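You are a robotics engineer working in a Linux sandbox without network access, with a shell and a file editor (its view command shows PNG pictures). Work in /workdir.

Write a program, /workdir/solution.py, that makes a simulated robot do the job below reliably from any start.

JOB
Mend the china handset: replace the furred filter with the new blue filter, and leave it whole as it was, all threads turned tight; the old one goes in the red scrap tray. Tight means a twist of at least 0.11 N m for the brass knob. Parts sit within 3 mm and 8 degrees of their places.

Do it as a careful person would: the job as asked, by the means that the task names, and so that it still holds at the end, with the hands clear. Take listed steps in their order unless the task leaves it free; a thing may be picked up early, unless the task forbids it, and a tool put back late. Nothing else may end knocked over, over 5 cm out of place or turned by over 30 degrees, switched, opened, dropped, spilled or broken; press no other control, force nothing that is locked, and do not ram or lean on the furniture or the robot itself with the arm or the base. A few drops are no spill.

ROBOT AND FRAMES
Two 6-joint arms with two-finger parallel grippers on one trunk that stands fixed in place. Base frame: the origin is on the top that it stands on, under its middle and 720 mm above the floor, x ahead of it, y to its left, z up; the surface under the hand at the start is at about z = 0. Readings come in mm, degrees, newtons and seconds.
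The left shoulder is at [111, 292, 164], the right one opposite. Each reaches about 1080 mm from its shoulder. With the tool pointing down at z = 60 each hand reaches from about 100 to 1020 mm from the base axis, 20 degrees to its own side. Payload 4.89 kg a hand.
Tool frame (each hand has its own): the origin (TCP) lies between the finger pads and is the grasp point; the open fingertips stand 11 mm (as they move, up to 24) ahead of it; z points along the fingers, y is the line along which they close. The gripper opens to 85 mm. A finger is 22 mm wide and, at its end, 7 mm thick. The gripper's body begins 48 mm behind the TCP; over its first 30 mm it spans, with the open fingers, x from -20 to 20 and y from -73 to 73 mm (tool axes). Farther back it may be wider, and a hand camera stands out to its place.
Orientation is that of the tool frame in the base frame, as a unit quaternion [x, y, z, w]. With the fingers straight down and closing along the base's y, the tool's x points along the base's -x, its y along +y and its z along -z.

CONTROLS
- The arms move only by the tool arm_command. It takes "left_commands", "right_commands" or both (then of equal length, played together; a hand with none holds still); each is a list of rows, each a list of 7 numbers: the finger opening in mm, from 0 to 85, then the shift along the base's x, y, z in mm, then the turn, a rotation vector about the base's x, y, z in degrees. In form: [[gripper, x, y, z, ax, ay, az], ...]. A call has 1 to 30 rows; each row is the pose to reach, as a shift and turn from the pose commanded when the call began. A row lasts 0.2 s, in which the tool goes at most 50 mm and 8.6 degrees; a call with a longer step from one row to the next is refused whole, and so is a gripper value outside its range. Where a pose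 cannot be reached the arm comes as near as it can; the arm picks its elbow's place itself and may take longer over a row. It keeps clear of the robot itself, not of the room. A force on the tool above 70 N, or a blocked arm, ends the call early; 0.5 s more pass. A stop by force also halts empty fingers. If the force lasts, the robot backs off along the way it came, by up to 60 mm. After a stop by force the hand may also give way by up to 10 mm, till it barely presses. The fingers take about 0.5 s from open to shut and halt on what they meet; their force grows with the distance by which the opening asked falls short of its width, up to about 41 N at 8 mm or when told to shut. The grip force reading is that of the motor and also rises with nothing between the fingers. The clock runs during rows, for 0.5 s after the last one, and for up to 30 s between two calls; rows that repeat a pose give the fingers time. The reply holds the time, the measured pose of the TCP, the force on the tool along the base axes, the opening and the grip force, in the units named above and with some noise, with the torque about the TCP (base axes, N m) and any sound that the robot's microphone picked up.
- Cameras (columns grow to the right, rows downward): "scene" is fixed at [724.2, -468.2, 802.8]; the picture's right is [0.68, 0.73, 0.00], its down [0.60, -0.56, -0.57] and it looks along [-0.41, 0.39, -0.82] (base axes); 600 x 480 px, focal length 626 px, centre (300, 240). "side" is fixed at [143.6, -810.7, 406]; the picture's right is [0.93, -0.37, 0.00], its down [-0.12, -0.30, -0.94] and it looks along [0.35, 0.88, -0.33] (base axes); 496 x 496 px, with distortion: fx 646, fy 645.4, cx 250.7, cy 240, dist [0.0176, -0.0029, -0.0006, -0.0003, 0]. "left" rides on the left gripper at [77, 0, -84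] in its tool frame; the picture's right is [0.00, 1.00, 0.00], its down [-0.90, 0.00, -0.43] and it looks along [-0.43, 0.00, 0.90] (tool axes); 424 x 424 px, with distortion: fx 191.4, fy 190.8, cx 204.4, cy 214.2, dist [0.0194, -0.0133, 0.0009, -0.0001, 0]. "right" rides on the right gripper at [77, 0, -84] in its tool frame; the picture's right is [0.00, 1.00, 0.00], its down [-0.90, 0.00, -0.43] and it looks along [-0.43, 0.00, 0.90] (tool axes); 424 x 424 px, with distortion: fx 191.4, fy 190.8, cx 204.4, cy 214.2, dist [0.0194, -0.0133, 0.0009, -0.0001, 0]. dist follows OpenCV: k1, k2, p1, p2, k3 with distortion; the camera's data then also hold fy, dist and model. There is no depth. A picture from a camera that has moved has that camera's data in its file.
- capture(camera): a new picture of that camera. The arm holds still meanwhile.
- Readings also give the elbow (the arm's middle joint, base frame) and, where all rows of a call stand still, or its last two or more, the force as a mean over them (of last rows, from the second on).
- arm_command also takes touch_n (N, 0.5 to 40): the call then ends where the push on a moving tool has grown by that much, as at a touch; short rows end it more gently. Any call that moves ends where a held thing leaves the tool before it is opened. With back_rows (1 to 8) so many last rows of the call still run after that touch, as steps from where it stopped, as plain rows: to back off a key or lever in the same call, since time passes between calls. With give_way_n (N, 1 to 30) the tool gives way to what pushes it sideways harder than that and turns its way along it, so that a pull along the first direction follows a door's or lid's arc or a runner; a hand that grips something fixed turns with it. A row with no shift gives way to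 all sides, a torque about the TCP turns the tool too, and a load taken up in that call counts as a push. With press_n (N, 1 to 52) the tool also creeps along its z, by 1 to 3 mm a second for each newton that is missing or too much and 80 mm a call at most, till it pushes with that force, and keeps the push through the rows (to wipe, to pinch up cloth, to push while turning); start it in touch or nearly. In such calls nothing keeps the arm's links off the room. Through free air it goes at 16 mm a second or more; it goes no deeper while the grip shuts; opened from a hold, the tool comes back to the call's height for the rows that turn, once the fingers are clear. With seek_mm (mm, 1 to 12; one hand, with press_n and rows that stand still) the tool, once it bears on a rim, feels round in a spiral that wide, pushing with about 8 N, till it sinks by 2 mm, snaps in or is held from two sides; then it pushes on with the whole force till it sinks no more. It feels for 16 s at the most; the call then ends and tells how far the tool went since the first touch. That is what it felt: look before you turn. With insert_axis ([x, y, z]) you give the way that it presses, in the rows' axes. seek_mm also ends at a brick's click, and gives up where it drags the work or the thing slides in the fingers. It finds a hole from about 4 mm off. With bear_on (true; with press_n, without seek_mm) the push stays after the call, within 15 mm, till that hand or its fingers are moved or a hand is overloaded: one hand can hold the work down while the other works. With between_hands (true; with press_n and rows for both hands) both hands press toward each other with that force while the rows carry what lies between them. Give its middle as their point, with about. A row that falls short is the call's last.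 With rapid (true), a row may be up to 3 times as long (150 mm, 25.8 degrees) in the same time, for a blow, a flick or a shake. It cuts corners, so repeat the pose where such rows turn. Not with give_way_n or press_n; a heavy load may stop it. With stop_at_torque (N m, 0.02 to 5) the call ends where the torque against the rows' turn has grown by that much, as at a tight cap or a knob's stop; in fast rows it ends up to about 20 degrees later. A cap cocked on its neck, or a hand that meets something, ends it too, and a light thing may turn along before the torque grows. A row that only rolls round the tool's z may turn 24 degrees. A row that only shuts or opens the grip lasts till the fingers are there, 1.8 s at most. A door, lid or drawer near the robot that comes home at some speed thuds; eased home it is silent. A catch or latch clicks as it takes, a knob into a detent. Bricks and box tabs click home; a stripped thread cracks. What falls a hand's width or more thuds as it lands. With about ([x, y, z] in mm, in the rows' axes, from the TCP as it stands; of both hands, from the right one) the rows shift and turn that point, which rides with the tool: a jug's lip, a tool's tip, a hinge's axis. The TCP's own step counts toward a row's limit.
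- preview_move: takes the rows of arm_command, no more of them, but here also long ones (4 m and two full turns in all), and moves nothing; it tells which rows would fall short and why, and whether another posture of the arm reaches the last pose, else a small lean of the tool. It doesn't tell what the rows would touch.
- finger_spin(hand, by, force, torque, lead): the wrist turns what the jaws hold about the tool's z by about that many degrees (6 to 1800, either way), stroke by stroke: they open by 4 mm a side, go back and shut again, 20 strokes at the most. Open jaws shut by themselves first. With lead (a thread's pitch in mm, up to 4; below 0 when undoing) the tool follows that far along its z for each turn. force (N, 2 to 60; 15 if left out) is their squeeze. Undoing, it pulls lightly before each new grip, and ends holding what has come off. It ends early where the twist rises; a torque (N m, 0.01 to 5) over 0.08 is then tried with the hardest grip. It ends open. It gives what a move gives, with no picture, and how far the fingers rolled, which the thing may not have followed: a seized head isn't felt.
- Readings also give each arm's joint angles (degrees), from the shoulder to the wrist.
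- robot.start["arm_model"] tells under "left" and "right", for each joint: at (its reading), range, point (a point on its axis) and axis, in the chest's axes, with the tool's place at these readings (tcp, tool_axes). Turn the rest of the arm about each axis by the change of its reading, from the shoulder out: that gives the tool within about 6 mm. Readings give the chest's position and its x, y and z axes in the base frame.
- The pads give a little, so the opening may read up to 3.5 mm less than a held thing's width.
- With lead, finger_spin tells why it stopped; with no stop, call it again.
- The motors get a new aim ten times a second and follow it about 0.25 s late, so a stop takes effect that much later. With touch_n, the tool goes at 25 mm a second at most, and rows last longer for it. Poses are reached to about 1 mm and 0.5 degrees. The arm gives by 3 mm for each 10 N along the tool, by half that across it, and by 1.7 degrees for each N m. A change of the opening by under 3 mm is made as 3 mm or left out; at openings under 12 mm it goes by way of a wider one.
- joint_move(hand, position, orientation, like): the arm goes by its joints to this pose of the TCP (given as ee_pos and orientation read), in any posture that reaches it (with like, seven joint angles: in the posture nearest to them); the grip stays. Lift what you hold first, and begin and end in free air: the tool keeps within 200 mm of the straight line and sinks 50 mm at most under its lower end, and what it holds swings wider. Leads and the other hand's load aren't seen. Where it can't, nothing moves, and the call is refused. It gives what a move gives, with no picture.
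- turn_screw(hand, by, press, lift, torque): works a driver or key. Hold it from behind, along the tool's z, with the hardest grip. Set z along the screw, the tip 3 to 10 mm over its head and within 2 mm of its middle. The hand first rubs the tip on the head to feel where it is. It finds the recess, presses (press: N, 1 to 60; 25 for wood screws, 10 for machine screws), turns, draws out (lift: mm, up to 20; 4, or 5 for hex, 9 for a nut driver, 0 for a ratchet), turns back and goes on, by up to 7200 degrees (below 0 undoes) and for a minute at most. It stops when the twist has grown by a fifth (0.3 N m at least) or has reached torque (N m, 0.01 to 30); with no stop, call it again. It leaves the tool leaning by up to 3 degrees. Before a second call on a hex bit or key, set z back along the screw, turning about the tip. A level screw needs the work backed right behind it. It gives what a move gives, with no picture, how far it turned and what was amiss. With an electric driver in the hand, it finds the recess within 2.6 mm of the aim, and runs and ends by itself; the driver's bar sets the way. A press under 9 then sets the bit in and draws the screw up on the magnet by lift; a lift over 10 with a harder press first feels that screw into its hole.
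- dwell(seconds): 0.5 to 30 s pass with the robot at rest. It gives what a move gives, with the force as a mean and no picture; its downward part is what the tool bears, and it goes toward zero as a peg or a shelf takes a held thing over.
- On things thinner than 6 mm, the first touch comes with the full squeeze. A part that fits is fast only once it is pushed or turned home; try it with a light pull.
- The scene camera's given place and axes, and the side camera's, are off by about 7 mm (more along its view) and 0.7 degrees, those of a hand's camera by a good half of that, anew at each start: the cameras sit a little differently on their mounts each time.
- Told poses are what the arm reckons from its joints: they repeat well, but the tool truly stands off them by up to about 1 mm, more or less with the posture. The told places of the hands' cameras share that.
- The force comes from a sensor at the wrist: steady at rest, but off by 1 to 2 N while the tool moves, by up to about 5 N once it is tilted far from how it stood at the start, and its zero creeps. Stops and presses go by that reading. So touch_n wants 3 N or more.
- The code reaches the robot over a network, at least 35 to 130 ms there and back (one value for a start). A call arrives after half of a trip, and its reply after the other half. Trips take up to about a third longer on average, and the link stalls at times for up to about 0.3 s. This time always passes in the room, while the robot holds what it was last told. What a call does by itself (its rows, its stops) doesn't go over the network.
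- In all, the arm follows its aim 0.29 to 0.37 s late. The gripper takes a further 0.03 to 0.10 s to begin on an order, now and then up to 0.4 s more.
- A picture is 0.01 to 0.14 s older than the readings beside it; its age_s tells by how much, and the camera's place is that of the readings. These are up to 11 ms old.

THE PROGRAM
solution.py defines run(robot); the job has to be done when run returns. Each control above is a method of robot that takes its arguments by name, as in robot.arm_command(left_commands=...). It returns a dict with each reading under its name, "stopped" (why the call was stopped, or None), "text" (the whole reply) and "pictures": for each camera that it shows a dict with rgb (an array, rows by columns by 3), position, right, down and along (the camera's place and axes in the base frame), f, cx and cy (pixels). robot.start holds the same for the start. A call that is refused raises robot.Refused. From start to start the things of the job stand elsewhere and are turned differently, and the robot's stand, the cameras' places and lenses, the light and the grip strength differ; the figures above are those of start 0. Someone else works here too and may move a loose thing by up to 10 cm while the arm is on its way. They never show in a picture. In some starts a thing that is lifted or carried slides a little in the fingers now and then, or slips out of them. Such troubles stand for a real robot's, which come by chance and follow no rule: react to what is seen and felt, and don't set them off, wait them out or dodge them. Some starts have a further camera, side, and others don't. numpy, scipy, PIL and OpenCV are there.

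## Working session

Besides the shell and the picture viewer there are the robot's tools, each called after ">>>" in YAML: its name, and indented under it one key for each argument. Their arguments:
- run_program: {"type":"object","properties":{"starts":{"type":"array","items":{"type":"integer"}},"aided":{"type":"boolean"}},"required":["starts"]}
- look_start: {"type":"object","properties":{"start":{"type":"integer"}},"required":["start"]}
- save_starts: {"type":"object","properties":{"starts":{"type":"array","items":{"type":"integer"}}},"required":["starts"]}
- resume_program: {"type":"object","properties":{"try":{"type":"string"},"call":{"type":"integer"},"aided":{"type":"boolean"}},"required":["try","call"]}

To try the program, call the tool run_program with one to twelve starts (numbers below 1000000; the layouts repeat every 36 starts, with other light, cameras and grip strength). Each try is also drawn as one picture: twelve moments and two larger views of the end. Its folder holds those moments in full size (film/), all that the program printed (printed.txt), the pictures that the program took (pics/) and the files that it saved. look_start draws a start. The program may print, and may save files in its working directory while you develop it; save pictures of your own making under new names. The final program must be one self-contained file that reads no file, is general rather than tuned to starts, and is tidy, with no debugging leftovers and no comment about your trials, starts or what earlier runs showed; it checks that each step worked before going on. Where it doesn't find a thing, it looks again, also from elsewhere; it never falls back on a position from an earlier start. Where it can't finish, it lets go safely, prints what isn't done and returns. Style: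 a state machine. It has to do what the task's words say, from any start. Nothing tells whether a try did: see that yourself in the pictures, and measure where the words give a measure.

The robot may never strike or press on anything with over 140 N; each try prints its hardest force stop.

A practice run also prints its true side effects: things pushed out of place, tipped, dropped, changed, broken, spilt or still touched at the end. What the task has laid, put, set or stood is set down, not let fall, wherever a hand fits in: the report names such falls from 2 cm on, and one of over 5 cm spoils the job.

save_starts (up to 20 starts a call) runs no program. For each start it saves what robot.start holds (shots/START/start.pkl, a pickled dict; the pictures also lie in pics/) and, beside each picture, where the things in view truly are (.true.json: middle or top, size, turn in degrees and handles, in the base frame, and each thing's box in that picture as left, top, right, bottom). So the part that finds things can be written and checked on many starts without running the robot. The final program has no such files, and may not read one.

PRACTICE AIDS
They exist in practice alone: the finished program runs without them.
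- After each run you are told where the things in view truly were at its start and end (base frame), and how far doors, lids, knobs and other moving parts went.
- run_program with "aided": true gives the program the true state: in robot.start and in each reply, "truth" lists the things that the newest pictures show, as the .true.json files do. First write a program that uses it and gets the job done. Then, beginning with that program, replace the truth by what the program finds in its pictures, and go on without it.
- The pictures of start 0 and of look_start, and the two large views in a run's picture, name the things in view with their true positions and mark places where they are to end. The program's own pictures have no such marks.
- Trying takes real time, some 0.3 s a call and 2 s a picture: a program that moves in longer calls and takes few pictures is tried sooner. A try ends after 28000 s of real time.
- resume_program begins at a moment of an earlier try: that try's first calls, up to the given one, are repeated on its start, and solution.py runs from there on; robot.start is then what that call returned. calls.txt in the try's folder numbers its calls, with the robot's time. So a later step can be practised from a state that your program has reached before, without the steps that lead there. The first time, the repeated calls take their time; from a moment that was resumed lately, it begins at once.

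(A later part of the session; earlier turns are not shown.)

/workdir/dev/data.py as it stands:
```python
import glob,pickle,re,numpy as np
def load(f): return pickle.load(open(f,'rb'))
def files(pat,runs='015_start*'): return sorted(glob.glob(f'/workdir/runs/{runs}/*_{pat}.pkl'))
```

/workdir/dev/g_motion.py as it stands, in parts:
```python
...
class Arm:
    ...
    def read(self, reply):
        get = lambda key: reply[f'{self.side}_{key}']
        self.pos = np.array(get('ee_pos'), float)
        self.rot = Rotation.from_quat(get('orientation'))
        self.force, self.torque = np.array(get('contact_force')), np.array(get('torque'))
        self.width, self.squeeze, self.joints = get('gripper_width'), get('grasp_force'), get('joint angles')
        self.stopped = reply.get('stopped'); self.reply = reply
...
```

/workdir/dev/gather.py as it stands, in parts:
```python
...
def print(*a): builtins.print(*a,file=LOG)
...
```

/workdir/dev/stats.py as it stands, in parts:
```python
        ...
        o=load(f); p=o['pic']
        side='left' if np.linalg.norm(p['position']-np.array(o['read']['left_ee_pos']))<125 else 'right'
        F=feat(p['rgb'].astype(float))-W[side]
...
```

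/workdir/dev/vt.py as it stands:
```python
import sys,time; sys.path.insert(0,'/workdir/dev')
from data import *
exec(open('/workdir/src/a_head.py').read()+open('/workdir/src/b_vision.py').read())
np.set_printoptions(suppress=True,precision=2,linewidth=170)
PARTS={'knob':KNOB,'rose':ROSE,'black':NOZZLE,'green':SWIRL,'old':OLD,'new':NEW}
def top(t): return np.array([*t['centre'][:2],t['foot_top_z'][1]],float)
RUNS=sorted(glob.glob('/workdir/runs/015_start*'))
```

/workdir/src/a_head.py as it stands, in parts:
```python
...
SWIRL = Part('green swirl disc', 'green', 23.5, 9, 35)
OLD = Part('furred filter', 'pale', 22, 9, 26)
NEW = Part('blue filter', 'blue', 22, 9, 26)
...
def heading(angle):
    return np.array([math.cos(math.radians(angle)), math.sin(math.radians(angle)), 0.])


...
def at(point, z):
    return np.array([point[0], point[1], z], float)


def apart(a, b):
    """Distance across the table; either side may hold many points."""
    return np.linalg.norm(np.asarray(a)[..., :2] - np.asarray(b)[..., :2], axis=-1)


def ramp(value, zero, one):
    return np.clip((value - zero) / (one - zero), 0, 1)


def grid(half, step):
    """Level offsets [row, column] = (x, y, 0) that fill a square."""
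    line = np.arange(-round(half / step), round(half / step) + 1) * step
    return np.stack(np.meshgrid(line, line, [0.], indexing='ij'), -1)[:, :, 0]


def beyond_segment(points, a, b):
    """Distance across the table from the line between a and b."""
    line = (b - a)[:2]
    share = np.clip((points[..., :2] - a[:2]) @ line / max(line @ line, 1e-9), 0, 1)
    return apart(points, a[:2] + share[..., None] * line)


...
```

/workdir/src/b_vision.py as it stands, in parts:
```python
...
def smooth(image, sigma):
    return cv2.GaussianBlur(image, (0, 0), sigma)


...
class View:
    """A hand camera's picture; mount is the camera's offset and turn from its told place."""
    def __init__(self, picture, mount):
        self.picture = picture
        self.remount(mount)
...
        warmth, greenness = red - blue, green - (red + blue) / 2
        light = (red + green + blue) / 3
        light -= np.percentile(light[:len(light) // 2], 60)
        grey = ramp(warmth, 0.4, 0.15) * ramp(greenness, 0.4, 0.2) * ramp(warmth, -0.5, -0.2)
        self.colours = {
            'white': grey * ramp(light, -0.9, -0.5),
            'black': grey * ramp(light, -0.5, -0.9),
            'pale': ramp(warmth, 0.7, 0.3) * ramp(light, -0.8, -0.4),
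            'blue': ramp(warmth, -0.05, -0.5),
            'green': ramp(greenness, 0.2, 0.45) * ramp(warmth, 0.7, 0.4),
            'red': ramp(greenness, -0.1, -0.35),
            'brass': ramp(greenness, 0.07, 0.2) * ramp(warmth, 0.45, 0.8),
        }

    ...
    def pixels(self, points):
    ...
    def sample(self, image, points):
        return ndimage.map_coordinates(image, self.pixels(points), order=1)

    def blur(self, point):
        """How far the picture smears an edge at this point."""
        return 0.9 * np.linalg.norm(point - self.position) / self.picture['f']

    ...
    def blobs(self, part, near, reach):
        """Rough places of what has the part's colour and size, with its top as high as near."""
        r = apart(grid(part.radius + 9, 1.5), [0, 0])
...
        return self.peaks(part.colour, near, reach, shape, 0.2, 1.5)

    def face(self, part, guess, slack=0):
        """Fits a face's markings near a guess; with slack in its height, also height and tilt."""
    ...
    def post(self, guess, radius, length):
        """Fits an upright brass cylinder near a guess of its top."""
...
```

```bash
cd /workdir/dev; cat > t6.py <<'E'
from vt import *
from PIL import Image
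M=pickle.load(open('/tmp/mounts.pkl','rb')); rows=[]
for d in (RUNS[2],RUNS[0],RUNS[5]):
    a=[];b=[]
    for tag,P in(('look_green',SWIRL),('look_black',NOZZLE),('look_rose',ROSE),('aim_new',None),('aim_green',NEW),('aim_black',SWIRL),('aim_knob',ROSE)):
        o=load(sorted(glob.glob(d+f'/*_{tag}.pkl'))[0]); v=View(o['pic'],M[d]); bd=o['T']['body']; H=at(np.array(bd['centre'])-72*heading(bd['yaw']),66)+[0,-.45,0]
        if P: H=at(v.face(P,at(H,P.seat+P.height)).top,66)
        G=H+grid(11,.125)[:176,:176]+[-3,0,0]
        im=np.dstack([ndimage.map_coordinates(v.rgb[...,c],v.pixels(G),order=3) for c in range(3)]).clip(0,255).astype(np.uint8)
        m=np.dstack([v.sample(v.colours['brass'],G)*255]*3).astype(np.uint8)
        for x in(im,m): cv2.circle(x,(88,112),24,(255,0,0),1)
        a.append(im); b.append(m)
    rows+=[np.hstack(a),np.hstack(b)]
Image.fromarray(np.vstack(rows)).save('/tmp/m.png')
E
python3 t6.py
```

```text
(no output)
```

View /tmp/m.png

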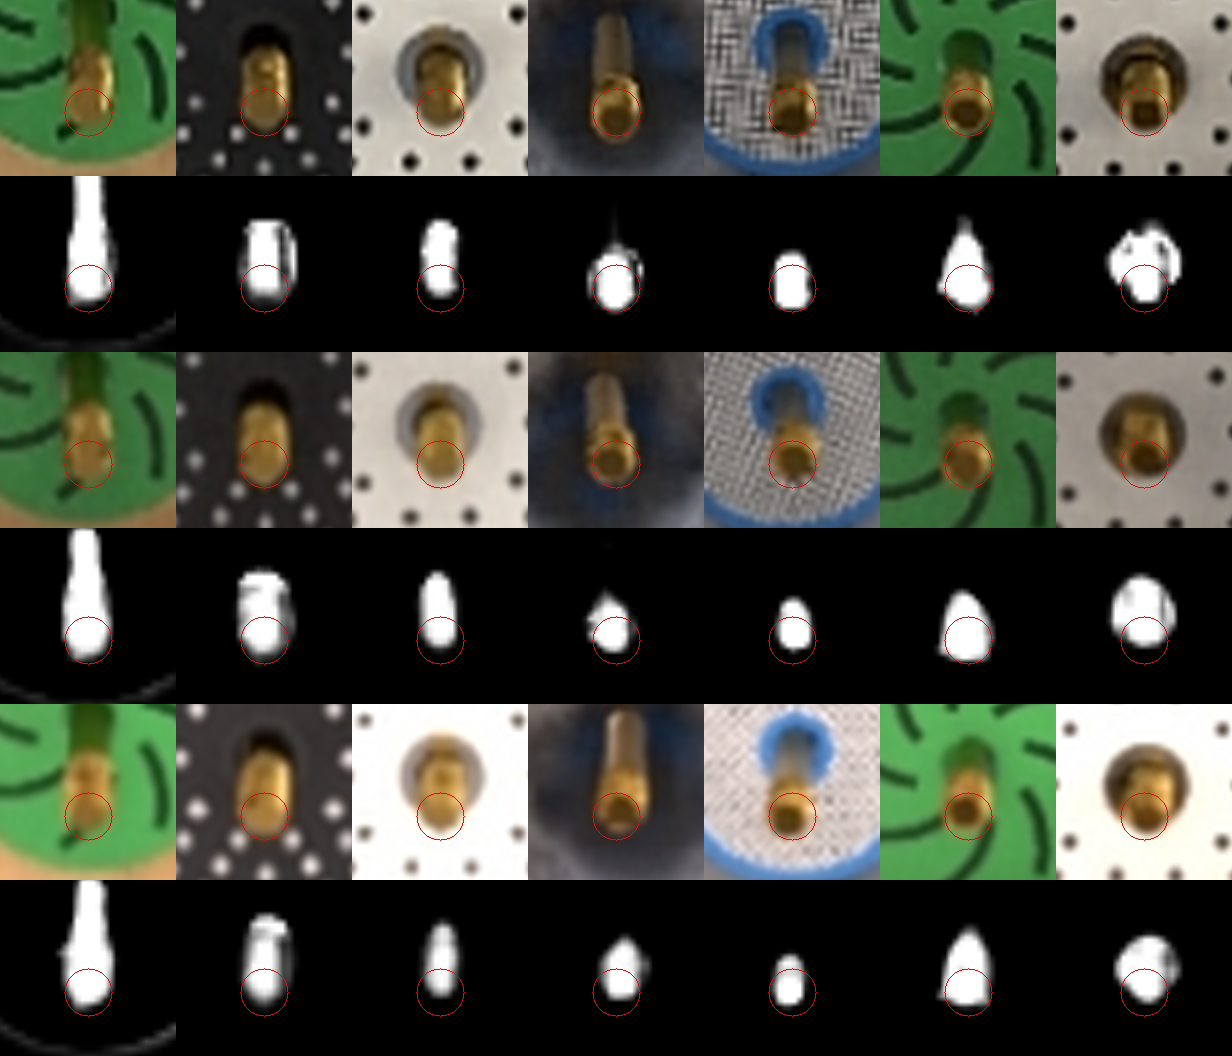

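```bash
cd /workdir/dev; cat > t7.py <<'E'
from vt import *
from collections import defaultdict
M=pickle.load(open('/tmp/mounts.pkl','rb')); R=defaultdict(list)
BELOW={'green':NEW,'black':SWIRL,'rose':NOZZLE,'knob':ROSE}
def stud(v,guess,ztip=65,sat=.6,back=2.):
    guess=at(guess,ztip)
    guess=v.post(guess,3,8).top
    u=at(v.position-guess,0); u/=np.linalg.norm(u)
    im=v.rgb[...,0]-v.rgb[...,2]
    P=guess+grid(7,.3); P=P[(beyond_segment(P,guess,guess+9*u)<6)&((P-guess)@u<back)]
    s=v.sample(im,P); d=beyond_segment(P,guess,guess+9*u)
    lo=np.median(s[d>4.5]); hi=np.median(s[d<2.5]); s=ramp(s,lo,lo+(hi-lo)*sat)
    b=v.blur(guess)
    f=least_squares(lambda p: s-.5+.5*np.tanh((beyond_segment(P,guess+at(p,0),guess+at(p,0)+9*u)-p[2])/b),[0,0,3.])
    return guess+at(f.x,0),f.x[2]
if __name__=='__main__':
  C=[]
  for d in RUNS:
    def V(f): o=load(f); return o,View(o['pic'],M[d])
    for k in('new','green','black','rose','knob'):
        o,v=V(sorted(glob.glob(d+f'/*_aim_{k}.pkl'))[-1]); b=o['T']['body']; H=at(np.array(b['centre'])-72*heading(b['yaw']),66)+[0,-.45,0]
        ref=v.face(BELOW[k],at(H,BELOW[k].seat+BELOW[k].height)).top if k in BELOW else H
        C.append(('aim '+k,v,H,ref))
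    for k in('rose','black','green'):
        o,v=V(sorted(glob.glob(d+f'/*_look_{k}.pkl'))[0]); T=top(o['T'][k]); C.append(('look '+k,v,T,v.face(PARTS[k],T).top))
  for kw in(dict(),dict(sat=1),dict(sat=.8,back=3),dict(sat=.8,back=1)):
    R=defaultdict(list)
    for k,v,H,ref in C: p,r=stud(v,H,**kw); R[k].append([*(p-ref)[:2],r])
    print(kw)
    for k,v in sorted(R.items()): v=np.array(v); print(f'  {k:12s}','mean',v.mean(0),'sd',v.std(0))
E
python3 t7.py
```

```text
{}
  aim black    mean [-0.52  0.16  3.8 ] sd [0.48 0.37 0.06]
  aim green    mean [-0.61  0.14  3.72] sd [0.46 0.31 0.06]
  aim knob     mean [-1.85  0.21  4.28] sd [0.63 0.25 0.34]
  aim new      mean [-0.51 -0.05  3.93] sd [0.47 0.34 0.11]
  aim rose     mean [-0.92  0.    3.82] sd [0.39 0.36 0.12]
  look black   mean [-0.43  0.13  3.71] sd [0.24 0.12 0.08]
  look green   mean [-0.29  0.15  3.56] sd [0.29 0.14 0.1 ]
  look rose    mean [-0.52  0.22  3.39] sd [0.39 0.15 0.2 ]
{'sat': 1}
  aim black    mean [-0.67  0.2   3.43] sd [0.52 0.39 0.05]
  aim green    mean [-0.79  0.18  3.35] sd [0.46 0.31 0.05]
  aim knob     mean [-1.97  0.27  3.8 ] sd [0.64 0.25 0.3 ]
  aim new      mean [-0.62  0.01  3.55] sd [0.46 0.36 0.08]
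  aim rose     mean [-1.05  0.06  3.39] sd [0.39 0.36 0.12]
  look black   mean [-0.61  0.19  3.26] sd [0.27 0.14 0.08]
  look green   mean [-0.43  0.19  3.11] sd [0.33 0.15 0.11]
  look rose    mean [-0.72  0.26  2.95] sd [0.32 0.16 0.13]
{'sat': 0.8, 'back': 3}
  aim black    mean [-0.53  0.2   3.5 ] sd [0.5  0.38 0.05]
  aim green    mean [-0.63  0.19  3.38] sd [0.43 0.32 0.05]
  aim knob     mean [-1.72  0.28  3.86] sd [0.59 0.24 0.27]
  aim new      mean [-0.48  0.02  3.61] sd [0.45 0.36 0.08]
  aim rose     mean [-0.88  0.06  3.5 ] sd [0.39 0.35 0.12]
  look black   mean [-0.49  0.18  3.47] sd [0.25 0.13 0.08]
  look green   mean [-0.35  0.19  3.32] sd [0.31 0.14 0.1 ]
  look rose    mean [-0.6   0.27  3.13] sd [0.36 0.15 0.16]
{'sat': 0.8, 'back': 1}
  aim black    mean [-0.62  0.14  3.69] sd [0.49 0.38 0.06]
  aim green    mean [-0.69  0.11  3.6 ] sd [0.46 0.31 0.07]
  aim knob     mean [-2.06  0.2   4.21] sd [0.69 0.25 0.37]
  aim new      mean [-0.59 -0.07  3.84] sd [0.47 0.34 0.12]
  aim rose     mean [-1.04 -0.02  3.67] sd [0.39 0.37 0.11]
  look black   mean [-0.52  0.13  3.48] sd [0.25 0.14 0.07]
  look green   mean [-0.37  0.14  3.34] sd [0.29 0.15 0.1 ]
  look rose    mean [-0.63  0.21  3.19] sd [0.34 0.16 0.16]
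```

```bash
cd /workdir/dev; cat > t8.py <<'E'
from vt import *
from t7 import stud
M=pickle.load(open('/tmp/mounts.pkl','rb')); out=[]
BELOW={'green':NEW,'black':SWIRL,'rose':NOZZLE,'knob':ROSE}
for d in RUNS:
    def V(f): o=load(f); return o,View(o['pic'],M[d])
    log=open(d+'/log.txt').read()
    for k in('new','green','black','rose','knob'):
        o,v=V(sorted(glob.glob(d+f'/*_aim_{k}.pkl'))[-1]); b=o['T']['body']; H=at(np.array(b['centre'])-72*heading(b['yaw']),66)+[0,-.45,0]
        S=stud(v,H)[0]+[.5,-.1,0]
        ref=v.face(BELOW[k],at(H,BELOW[k].seat+BELOW[k].height)).top if k in BELOW else S
        if k=='knob': S=ref
        o,v=V(sorted(glob.glob(d+f'/*_above_{k}.pkl'))[-1]); T=top(o['T'][k]); P=PARTS[k]
        T[2]=o['read']['left_ee_pos'][2]-reach_of(P)-P.grip+P.height if 0 else T[2]
        s=v.face(P,T,3) if k!='knob' else v.post(T,9.5,14.5)
        seg=log[log.rindex(f'held {k} above'):log.rindex(f'held {k} seat')]
        out.append((round(float(apart(s.top,S)),2),k,d[-5:],(s.top-S)[:2],(s.top-ref)[:2],'BLOCKED' in seg))
for x in sorted(out,key=lambda x:x[0]): print(*x)
E
python3 t8.py
```

```text
0.26 green art43 [-0.08 -0.25] [-0.17 -0.32] False
0.37 green art64 [-0.03  0.37] [0.01 0.32] False
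0.47 knob art58 [-0.28 -0.37] [-0.28 -0.37] False
0.48 black art36 [0.47 0.12] [ 0.84 -0.17] False
0.5 new art64 [-0.26  0.43] [-0.26  0.43] False
0.54 green art69 [0.18 0.52] [0.17 0.23] False
0.61 black rt101 [0.57 0.2 ] [ 1.04 -0.11] False
0.69 green art14 [0.65 0.23] [0.01 0.18] False
0.71 green art36 [-0.4   0.58] [0.57 0.6 ] False
0.76 green art47 [-0.35  0.67] [-0.01  0.22] False
0.8 black art69 [ 0.65 -0.46] [ 0.57 -0.43] False
0.81 knob rt101 [-0.81  0.02] [-0.81  0.02] False
0.85 black art47 [0.33 0.78] [0.21 0.43] False
0.85 black art55 [-0.56 -0.63] [ 0.16 -0.  ] True
0.85 new art69 [0.66 0.55] [0.66 0.55] False
0.91 rose art47 [0.67 0.62] [0.46 0.27] False
0.95 knob art43 [-0.91 -0.27] [-0.91 -0.27] False
0.95 black art64 [0.88 0.36] [0.55 0.11] False
0.99 knob art14 [-0.98 -0.08] [-0.98 -0.08] False
0.99 knob art47 [-0.96  0.24] [-0.96  0.24] False
1.0 rose art43 [0.14 0.99] [0.18 0.54] False
1.01 knob art64 [-0.93  0.41] [-0.93  0.41] False
1.06 green rt101 [ 0.82 -0.67] [ 0.38 -0.51] True
1.07 rose art14 [-0.17 -1.06] [-1.3  -0.78] False
1.07 rose art55 [ 0.88 -0.6 ] [ 1.04 -1.06] False
1.08 green art55 [-0.43 -0.99] [-0.75 -0.2 ] False
1.08 knob art55 [-1.05  0.26] [-1.05  0.26] False
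1.13 rose art58 [-1.13  0.09] [-1.16 -0.41] False
1.15 rose art36 [-1.07  0.41] [-1.5   0.14] False
1.17 black art14 [1.16 0.04] [0.52 0.04] False
1.25 knob art40 [-1.24  0.18] [-1.24  0.18] False
1.31 new art55 [ 0.03 -1.31] [ 0.03 -1.31] False
1.35 knob art36 [-1.31 -0.35] [-1.31 -0.35] False
1.35 black art43 [ 0.13 -1.35] [-0.04 -0.83] True
1.35 rose art64 [1.33 0.23] [0.82 0.2 ] False
1.43 black art58 [ 0.15 -1.42] [ 0.53 -0.81] True
1.49 green art40 [ 1.3  -0.73] [ 0.78 -0.47] True
1.49 knob art69 [-1.34 -0.66] [-1.34 -0.66] False
1.51 new art36 [-1.44  0.46] [-1.44  0.46] False
1.59 green art58 [ 1.4  -0.74] [ 0.95 -0.71] True
1.62 new rt101 [ 1.59 -0.31] [ 1.59 -0.31] False
1.62 rose art40 [ 1.62 -0.14] [0.94 0.27] False
1.74 new art43 [1.74 0.03] [1.74 0.03] False
1.78 new art14 [1.72 0.42] [1.72 0.42] False
1.78 black art40 [ 1.35 -1.16] [ 0.52 -1.16] True
1.82 new art47 [1.74 0.53] [1.74 0.53] True
1.84 rose rt101 [ 1.81 -0.34] [ 0.99 -0.43] False
2.11 rose art69 [2.1  0.21] [1.48 0.73] False
2.39 new art58 [ 2.39 -0.05] [ 2.39 -0.05] True
2.58 new art40 [ 2.38 -0.99] [ 2.38 -0.99] True
```

```bash
cd /workdir; python3 - <<'E'
s=open('src/b_vision.py').read()
s=s.replace("""            'pale': ramp(warmth, 0.7, 0.3) * ramp(light, -0.8, -0.4),
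""","""            'speckled': ramp(speckle, 0.012, 0.035) * ramp(tan, 0.08, 0.18) * ramp(tan, 0.75, 0.55),
""")
s=s.replace("""        self.colours = {""","""        speckle = ndimage.median_filter(np.abs(light - smooth(light, 2)), 5)
        tan = smooth(warmth - 2 * np.abs(greenness - 0.05), 1.5)
        self.colours = {""")
open('src/b_vision.py','w').write(s)
s=open('src/a_head.py').read()
s=s.replace("'pale'","'speckled'")
open('src/a_head.py','w').write(s)
E
cd dev; cat > t9.py <<'E'
from vt import *
from PIL import Image
M=pickle.load(open('/tmp/mounts.pkl','rb')); a=[];b=[]
for d in RUNS:
    for tag,n in(('put_old',0),('tray',0),('look_old',-1),('put_old',-1),('endR',0)):
        o=load(sorted(glob.glob(d+f'/*_{tag}.pkl'))[n]); right=n<0 or tag=='endR'
        v=View(o['pic'],np.zeros(6) if right else M[d]); T=top(o['T']['old'])
        B=v.blobs(OLD,T,150); print(d[-5:],tag,[(round(float(x.score),2),int(apart(x.top,T))) for x in B],end=' | ')
        G=T+grid(61,1)[:122,:122]
        im=np.dstack([v.sample(v.rgb[...,c],G) for c in range(3)]).astype(np.uint8); m=np.dstack([v.sample(v.colours['speckled'],G)*255]*3).astype(np.uint8)
        a.append(np.hstack([im,m]))
    print()
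Image.fromarray(np.vstack([np.hstack(a[i:i+5]) for i in range(0,50,5)])).save('/tmp/m.png')
E
python3 t9.py
```

```text
rt101 put_old [(0.41, 4), (0.37, 141), (0.31, 104), (0.28, 53)] | rt101 tray [(0.37, 10), (0.34, 12), (0.32, 97), (0.27, 122)] | rt101 look_old [(0.44, 10), (0.36, 122), (0.34, 9), (0.3, 124)] | rt101 put_old [(0.37, 8), (0.36, 12), (0.35, 144), (0.3, 96)] | rt101 endR [(0.39, 7), (0.37, 15), (0.3, 136), (0.29, 70)] | 
art14 put_old [(0.44, 5), (0.3, 103), (0.27, 60), (0.25, 147)] | art14 tray [(0.38, 84), (0.34, 109), (0.32, 143), (0.31, 10)] | art14 look_old [(0.49, 9), (0.28, 52), (0.26, 128), (0.25, 78)] | art14 put_old [(0.45, 3), (0.38, 132), (0.3, 129), (0.25, 104)] | art14 endR [(0.37, 7), (0.37, 10), (0.25, 85), (0.25, 94)] | 
art36 put_old [(0.44, 6), (0.32, 57), (0.32, 145), (0.32, 109)] | art36 tray [(0.38, 85), (0.37, 73), (0.35, 126), (0.3, 7)] | art36 look_old [(0.51, 2), (0.35, 63), (0.31, 113), (0.28, 59)] | art36 put_old [(0.41, 6), (0.29, 67), (0.28, 111), (0.27, 112)] | art36 endR [(0.4, 8), (0.39, 10), (0.33, 146), (0.25, 59)] | 
art40 put_old [(0.39, 9), (0.38, 131), (0.28, 119), (0.27, 53)] | art40 tray [(0.42, 12), (0.39, 10), (0.26, 64), (0.24, 66)] | art40 look_old [(0.42, 13), (0.38, 6), (0.31, 116), (0.27, 144)] | art40 put_old [(0.38, 13), (0.3, 105), (0.29, 146), (0.26, 96)] | art40 endR [(0.36, 6), (0.36, 14), (0.27, 76), (0.24, 96)] | 
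art43 put_old [(0.39, 8), (0.36, 114), (0.28, 57), (0.27, 104)] | art43 tray [(0.39, 16), (0.37, 5), (0.36, 71), (0.28, 89)] | art43 look_old [(0.44, 6), (0.34, 134), (0.34, 54), (0.31, 145)] | art43 put_old [(0.43, 6), (0.33, 67), (0.32, 116), (0.29, 139)] | art43 endR [(0.38, 7), (0.37, 10), (0.37, 116), (0.28, 75)] | 
art47 put_old [(0.52, 3), (0.29, 56), (0.28, 149), (0.28, 138)] | art47 tray [(0.41, 11), (0.31, 69), (0.3, 141), (0.28, 74)] | art47 look_old [(0.44, 4), (0.33, 57), (0.32, 149), (0.29, 108)] | art47 put_old [(0.4, 6), (0.34, 149), (0.25, 104), (0.25, 81)] | art47 endR [(0.4, 6), (0.39, 9), (0.26, 81), (0.26, 85)] | 
art55 put_old [(0.43, 7), (0.33, 55), (0.32, 55), (0.32, 100)] | art55 tray [(0.33, 12), (0.32, 102), (0.3, 61), (0.27, 126)] | art55 look_old [(0.42, 8), (0.31, 148), (0.29, 56), (0.26, 101)] | art55 put_old [(0.45, 6), (0.37, 147), (0.36, 143), (0.28, 116)] | art55 endR [(0.42, 3), (0.41, 9), (0.29, 147), (0.24, 77)] | 
art58 put_old [(0.46, 5), (0.3, 58), (0.28, 113), (0.27, 60)] | art58 tray [(0.38, 6), (0.34, 123), (0.32, 134), (0.32, 100)] | art58 look_old [(0.39, 3), (0.32, 119), (0.28, 124), (0.27, 65)] | art58 put_old [(0.36, 9), (0.35, 9), (0.34, 142), (0.31, 138)] | art58 endR [(0.38, 10), (0.37, 8), (0.25, 83), (0.24, 85)] | 
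art64 put_old [(0.43, 9), (0.31, 109), (0.3, 102), (0.3, 53)] | art64 tray [(0.35, 10), (0.26, 135), (0.26, 61), (0.23, 81)] | art64 look_old [(0.35, 7), (0.3, 62), (0.27, 137), (0.24, 129)] | art64 put_old [(0.4, 4), (0.34, 140), (0.32, 147), (0.24, 91)] | art64 endR [(0.4, 10), (0.4, 4), (0.29, 76), (0.27, 95)] | 
art69 put_old [(0.41, 5), (0.32, 114), (0.31, 57), (0.28, 107)] | art69 tray [(0.35, 9), (0.34, 68), (0.3, 105), (0.24, 109)] | art69 look_old [(0.42, 113), (0.4, 8), (0.35, 57), (0.28, 53)] | art69 put_old [(0.39, 12), (0.37, 6), (0.29, 127), (0.28, 114)] | art69 endR [(0.39, 8), (0.38, 13), (0.29, 117), (0.27, 94)] | 
```

View /tmp/m.png

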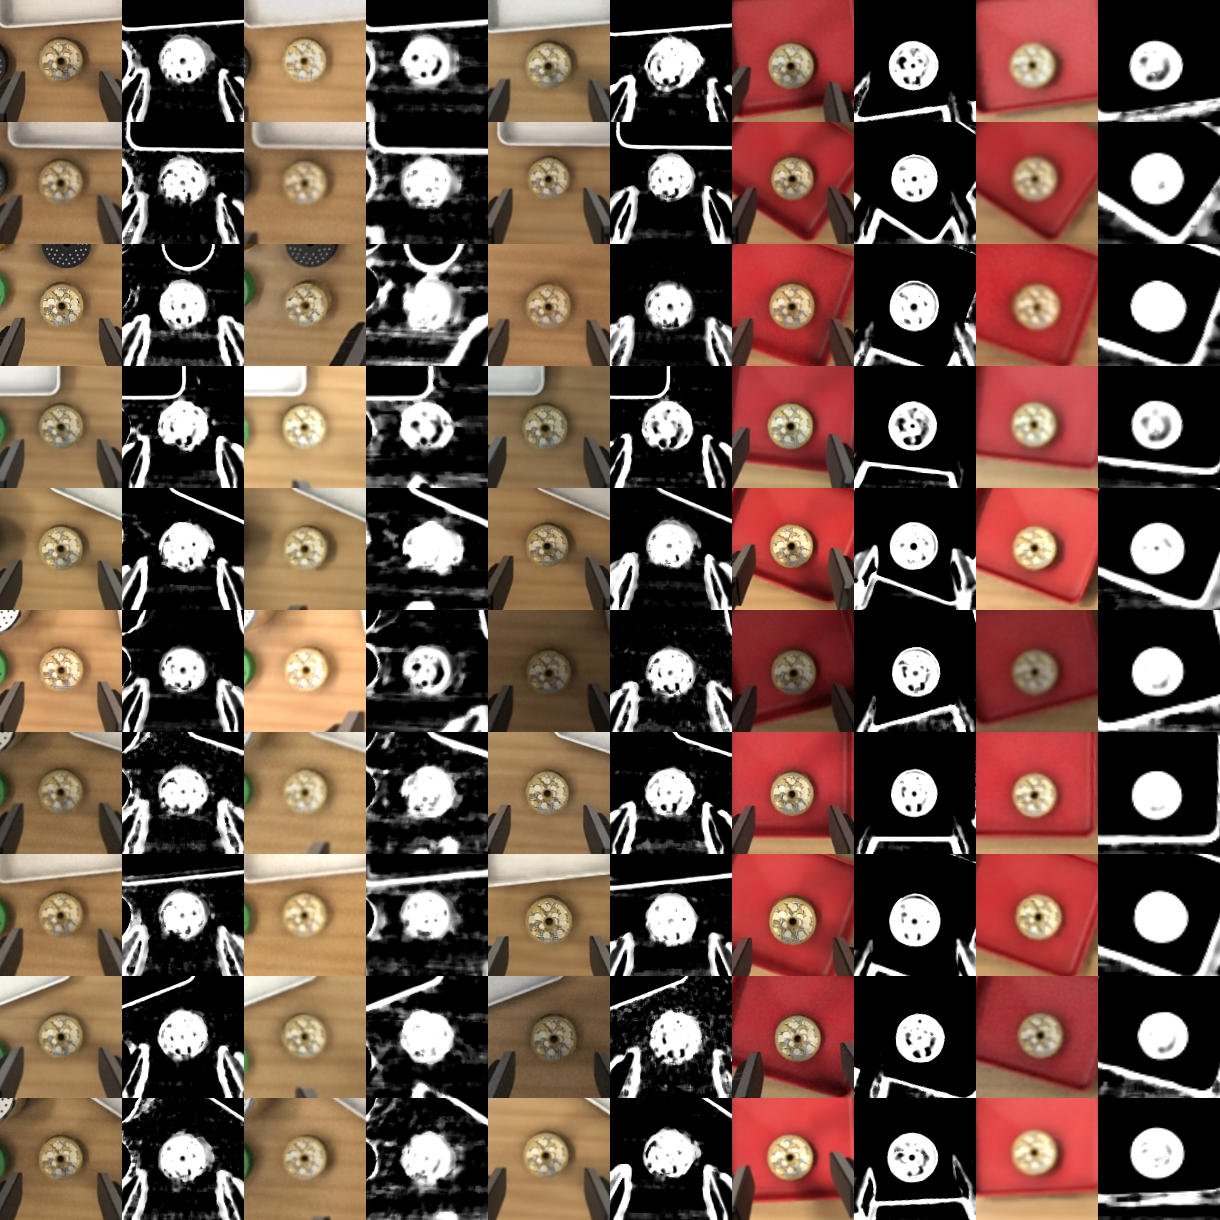

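```bash
cd /workdir && ls . dev src runs && cat src/a_head.py src/b_vision.py
```

```text
.:
__pycache__
dev
ov.py
pics
runs
shots
solution.py
src
start0

dev:
base.py
cam.py
data.py
e1.py
e10.py
e2.py
e3.py
e4.py
e5.py
e6.py
e7.py
e8.py
e9.py
g_motion.py
gather.py
mont.py
stats.py
t1.py
t2.py
t3.py
t4.py
t5.py
t6.py
t7.py
t8.py
t9.py
vt.py

runs:
003_start0
004_start0
005_start0
006_start0
007_start0
008_start0
009_start0
010_start0
011_start0
012_start4
013_start14
013_start4
014_start14
014_start4
015_start101
015_start14
015_start36
015_start40
015_start43
015_start47
015_start55
015_start58
015_start64
015_start69

src:
a_head.py
b_vision.py
"""Replaces the furred filter of the china handset.

The right hand steadies the handle while the left one turns the knob. The left
hand strips and rebuilds the stack, and the right one scraps the old filter.
Lengths are in mm and angles in degrees, in the base frame.
"""
import math
from dataclasses import dataclass

import cv2
import numpy as np
from scipy import ndimage
from scipy.optimize import least_squares
from scipy.spatial.transform import Rotation

UP = np.array([0., 0., 1.])


@dataclass(frozen=True)
class Part:
    """A round part of the stack on the handset's stud."""
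    name: str
    colour: str
    radius: float
    height: float
    seat: float           # height of its underside in the whole handset
    grip: float = 1.2     # how far above its underside the fingertips hold it
    dots: tuple = ()      # radii of the rings of jets on its face


KNOB = Part('brass knob', 'brass', 10, 14.5, 57, grip=3.2)
ROSE = Part('spray rose', 'white', 29, 31, 26, grip=10, dots=(12.71, 17.37, 21.87))
NOZZLE = Part('black nozzle disc', 'black', 25, 9, 44, dots=(11.76, 16.04, 20.22))
SWIRL = Part('green swirl disc', 'green', 23.5, 9, 35)
OLD = Part('furred filter', 'speckled', 22, 9, 26)
NEW = Part('blue filter', 'blue', 22, 9, 26)

STUD_TOP, STUD_RADIUS = 66, 3
TRAY_HALF, TRAY_RIM, TRAY_WALL, TRAY_FLOOR = np.array([70., 60.]), 16, 3, 4
HANDLE_SPAN, HANDLE_RADIUS = (70, 150), 13.5


def heading(angle):
    return np.array([math.cos(math.radians(angle)), math.sin(math.radians(angle)), 0.])


def bearing(vector):
    return math.degrees(math.atan2(vector[1], vector[0]))


def at(point, z):
    return np.array([point[0], point[1], z], float)


def apart(a, b):
    """Distance across the table; either side may hold many points."""
    return np.linalg.norm(np.asarray(a)[..., :2] - np.asarray(b)[..., :2], axis=-1)


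def ramp(value, zero, one):
    return np.clip((value - zero) / (one - zero), 0, 1)


def grid(half, step):
    """Level offsets [row, column] = (x, y, 0) that fill a square."""
    line = np.arange(-round(half / step), round(half / step) + 1) * step
    return np.stack(np.meshgrid(line, line, [0.], indexing='ij'), -1)[:, :, 0]


def beyond_segment(points, a, b):
    """Distance across the table from the line between a and b."""
    line = (b - a)[:2]
    share = np.clip((points[..., :2] - a[:2]) @ line / max(line @ line, 1e-9), 0, 1)
    return apart(points, a[:2] + share[..., None] * line)


@dataclass
class Tray:
    centre: np.ndarray
    yaw: float

    def outside(self, points):
        """Signed distance from the outer face of the wall, below 0 inside."""
        corner = 8
        axes = np.array([heading(self.yaw), heading(self.yaw + 90)])[:, :2]
        over = np.abs((points[..., :2] - self.centre[:2]) @ axes.T) - TRAY_HALF + corner
        return np.linalg.norm(np.maximum(over, 0), axis=-1) + np.minimum(over.max(-1), 0) - corner


@dataclass
class Sighting:
    top: np.ndarray       # middle of the upper face
    score: float
    tilt: float = 0.


# ---------------------------------------------------------------- seeing

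def smooth(image, sigma):
    return cv2.GaussianBlur(image, (0, 0), sigma)


def face_pattern(part, points, spin):
    """The markings of a part's face at points around its middle, from 0 to 1."""
    r = apart(points, [0, 0])
    angle = np.arctan2(points[..., 1], points[..., 0]) - math.radians(spin)

    def from_spoke(turned, count):
        return r * np.abs((turned * count + np.pi) % (2 * np.pi) - np.pi) / count

    if part is NEW:
        return ramp(r, 6.45, 5.75) + ramp(r, 18.45, 19.15)
    if part is SWIRL:
        across = from_spoke(angle + 0.056 * r, 8) / np.hypot(1, 0.056 * r)
        return 1 - ramp(across, 1.3, 0.6) * ramp(np.abs(r - 13.8), 5.8, 5.1)
    jets = sum(ramp(np.hypot(r - ring, from_spoke(angle, count)), 1.5, 0.8)
               for ring, count in zip(part.dots, (10, 16, 22)))
    return jets if part is NOZZLE else 1 - jets


class View:
    """A hand camera's picture; mount is the camera's offset and turn from its told place."""

    def __init__(self, picture, mount):
        self.picture = picture
        self.remount(mount)
        self.rgb = picture['rgb'].astype(float)
        red, green, blue = np.moveaxis(np.log(smooth(self.rgb, 0.6) + 6), -1, 0)
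        warmth, greenness = red - blue, green - (red + blue) / 2
        light = (red + green + blue) / 3
        light -= np.percentile(light[:len(light) // 2], 60)
        grey = ramp(warmth, 0.4, 0.15) * ramp(greenness, 0.4, 0.2) * ramp(warmth, -0.5, -0.2)
        speckle = ndimage.median_filter(np.abs(light - smooth(light, 2)), 5)
        tan = smooth(warmth - 2 * np.abs(greenness - 0.05), 1.5)
        self.colours = {
            'white': grey * ramp(light, -0.9, -0.5),
            'black': grey * ramp(light, -0.5, -0.9),
            'speckled': ramp(speckle, 0.012, 0.035) * ramp(tan, 0.08, 0.18) * ramp(tan, 0.75, 0.55),
            'blue': ramp(warmth, -0.05, -0.5),
            'green': ramp(greenness, 0.2, 0.45) * ramp(warmth, 0.7, 0.4),
            'red': ramp(greenness, -0.1, -0.35),
            'brass': ramp(greenness, 0.07, 0.2) * ramp(warmth, 0.45, 0.8),
        }

    def remount(self, mount):
        told = np.array([self.picture[axis] for axis in ('right', 'down', 'along')])
        self.position = np.array(self.picture['position']) + mount[:3] @ told
        self.axes = Rotation.from_rotvec(mount[3:], degrees=True).as_matrix() @ told

    def pixels(self, points):
        x, y, depth = np.moveaxis((points - self.position) @ self.axes.T, -1, 0)
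        x, y = x / np.maximum(depth, 1), y / np.maximum(depth, 1)
        k1, k2, p1, p2, k3 = self.picture.get('dist', (0,) * 5)
        r2 = np.minimum(x * x + y * y, 3)
        gain = 1 + r2 * (k1 + r2 * (k2 + r2 * k3))
        u = x * gain + 2 * p1 * x * y + p2 * (r2 + 2 * x * x)
        v = y * gain + 2 * p2 * x * y + p1 * (r2 + 2 * y * y)
        return np.array([self.picture['cy'] + v * self.picture.get('fy', self.picture['f']),
                         self.picture['cx'] + u * self.picture['f']])

    def sample(self, image, points):
        return ndimage.map_coordinates(image, self.pixels(points), order=1)

    def blur(self, point):
        """How far the picture smears an edge at this point."""
        return 0.9 * np.linalg.norm(point - self.position) / self.picture['f']

    def peaks(self, colour, near, reach, shape, least, step):
        """Places, best first, where a colour fills a shape and not its surround."""
        points = near + grid(reach + len(shape) * step / 2, step)
        surround = ndimage.binary_dilation(shape, iterations=round(7 / step)) & ~shape
        kernel = shape / shape.sum() - surround / surround.sum()
        score = cv2.filter2D(self.sample(self.colours[colour], points), -1, kernel)
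        found = (score > least) & (score == ndimage.maximum_filter(score, round(24 / step)))
        found &= apart(points, near) <= reach
        return sorted(map(Sighting, points[found], score[found]), key=lambda s: -s.score)[:4]

    def blobs(self, part, near, reach):
        """Rough places of what has the part's colour and size, with its top as high as near."""
        r = apart(grid(part.radius + 9, 1.5), [0, 0])
        shape = {NEW: (r < 6) | (np.abs(r - 20.5) < 2), OLD: np.abs(r - 13) < 7}.get(part, r < part.radius)
        return self.peaks(part.colour, near, reach, shape, 0.2, 1.5)

    def face(self, part, guess, slack=0):
        """Fits a face's markings near a guess; with slack in its height, also height and tilt."""
        step, search = 0.7, 7
        flat, wide = grid(part.radius, step), grid(part.radius + search, step)
        r = apart(flat, [0, 0])
        marked = (r < part.radius - {NEW: 1.5, ROSE: 4}.get(part, 2)) & (r > (4.5 if part is NEW else 7))
        if part is NEW:
            image = (self.rgb[..., 2] - self.rgb[..., 0]) / (smooth(self.rgb[..., 2], 5) + 10)
        else:
            image = np.log(self.rgb.mean(-1) + 20)
        brass = ndimage.maximum_filter(self.colours['brass'], 5)

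        def detail(patch, mask):
            fine = (patch - smooth(patch * mask, 3 / step) / (smooth(mask * 1., 3 / step) + 1e-6)) * mask
            return fine / (np.linalg.norm(fine) + 1e-9)

        def pattern(spin, mask):
            return detail(smooth(face_pattern(part, flat, spin), self.blur(guess) / step), mask)

        spins = range(0, {NEW: 1, SWIRL: 45}.get(part, 180), 2)
        templates = [np.float32(pattern(spin, marked)) for spin in spins]
        ray = (guess - self.position) / (guess - self.position)[2]
        trials = []
        for rise in np.linspace(-slack, slack, 2 * math.ceil(slack / 4) + 1):
            points = guess + rise * ray + wide
            window = np.float32(detail(self.sample(image, points), self.sample(brass, points) < 0.3))
            for spin, template in zip(spins, templates):
                _, score, _, (column, row) = cv2.minMaxLoc(cv2.matchTemplate(window, template, cv2.TM_CCORR))
                trials.append((score, spin, *(points[row, column] - flat[0, 0])))
        _, spin, *start = max(trials)
        clear = marked & (self.sample(brass, start + flat) < 0.3)

        def misfit(pose):
            x, y, turn, z, pitch, roll = [*pose, 0, 0, 0][:6]
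            lean = Rotation.from_rotvec([roll, pitch, 0], degrees=True).as_matrix()
            seen = self.sample(image, np.add(start, [x, y, z]) + flat @ lean.T)
            return (detail(seen, clear) - pattern(spin + turn, clear))[marked]

        scales = [1, 1, 3, 1, 3, 3][:6 if slack else 3]
        fit = least_squares(misfit, np.zeros(len(scales)), x_scale=scales, max_nfev=20, ftol=1e-4)
        x, y, _, z, pitch, roll = [*fit.x, 0, 0, 0][:6]
        score = (1 - fit.cost) * (clear.sum() > marked.sum() / 2)
        return Sighting(np.add(start, [x, y, z]), score, math.hypot(pitch, roll))

    def outline(self, colour, points, outside, start):
        """Moves a shape, given by its signed distance, onto a patch of colour."""
        seen = self.sample(self.colours[colour], points)
        blur = self.blur(points.reshape(-1, 3).mean(0))

        def misfit(pose):
            return (seen - 0.5 + 0.5 * np.tanh(outside(pose) / blur)).ravel()

        pose = least_squares(misfit, start, max_nfev=20, ftol=1e-4).x
        filled = outside(pose) < 0
        return pose, seen[filled].mean() - seen[~filled].mean() if filled.any() else 0.

    def post(self, guess, radius, length):
        """Fits an upright brass cylinder near a guess of its top."""
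        foot = (self.position - guess) * length / (self.position[2] - guess[2] + length)
        points = guess + grid(radius + length + 5, 0.5)
        points = points[beyond_segment(points, guess, guess + foot) < radius + 5]

        def outside(shift):
            top = guess + at(shift, 0)
            return beyond_segment(points, top, top + foot) - radius

        shift, score = self.outline('brass', points, outside, [0., 0.])
        return Sighting(guess + at(shift, 0), score)

    def tray(self, colour, near, reach):
        near, flat = at(near, TRAY_RIM), grid(102, 3)
        found = [(peak.score, [*peak.top[:2], yaw]) for yaw in range(0, 180, 6) for peak in
                 self.peaks(colour, near, reach, Tray(np.zeros(2), yaw).outside(flat) < 0, 0.4, 3)]
        if not found:
            return None
        start = max(found)[1]
        points = at(start, TRAY_RIM) + grid(102, 1)
        points = points[np.abs(Tray(np.array(start), start[2]).outside(points)) < 8]
        pose, score = self.outline(colour, points, lambda p: Tray(p, p[2]).outside(points), start)
        return Tray(at(pose, TRAY_FLOOR), pose[2]) if score > 0.4 else None

    def handle(self, head):
        """Bearing of the china handle from the head, or None."""
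        angles = np.arange(-180, 180, 0.25)
        along = np.array([heading(angle) for angle in angles])
        across = np.cross(UP, along)
        lines = at(head, HANDLE_RADIUS) + np.linspace(85, 145, 13)[:, None, None] * along

        def white(*offsets):
            return np.mean([self.sample(self.colours['white'], lines + offset * across)
                            for offset in offsets], (0, 1))

        score = white(*range(-12, 13, 3)) - np.maximum(white(16, 19, 22), white(-16, -19, -22))
        score = ndimage.gaussian_filter1d(score, 4, mode='wrap')
        return angles[score.argmax()] if score.max() > 0.3 else None


def fit_mount(views, tops, height):
    """The camera's offset and turn that bring its sightings of one point together."""
    seen = [view.axes @ (top - view.position) for view, top in zip(views, tops)]

    def misfit(guess):
        errors = [guess[:3] / 5, guess[3:6] / 0.4]
        for view, ray in zip(views, seen):
            view.remount(guess[:6])
            due = view.axes @ (at(guess[6:], height) - view.position)
            errors += [(due[:2] - ray[:2] * due[2] / ray[2]) / 0.2, [(due[2] - ray[2]) / (ray[2] / 200) ** 3]]
        return np.concatenate(errors)

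    fit = least_squares(misfit, [0.] * 6 + list(tops[0][:2]))
    return fit.x[:6], at(fit.x[6:], height), np.abs(fit.fun[6:]).max()
```

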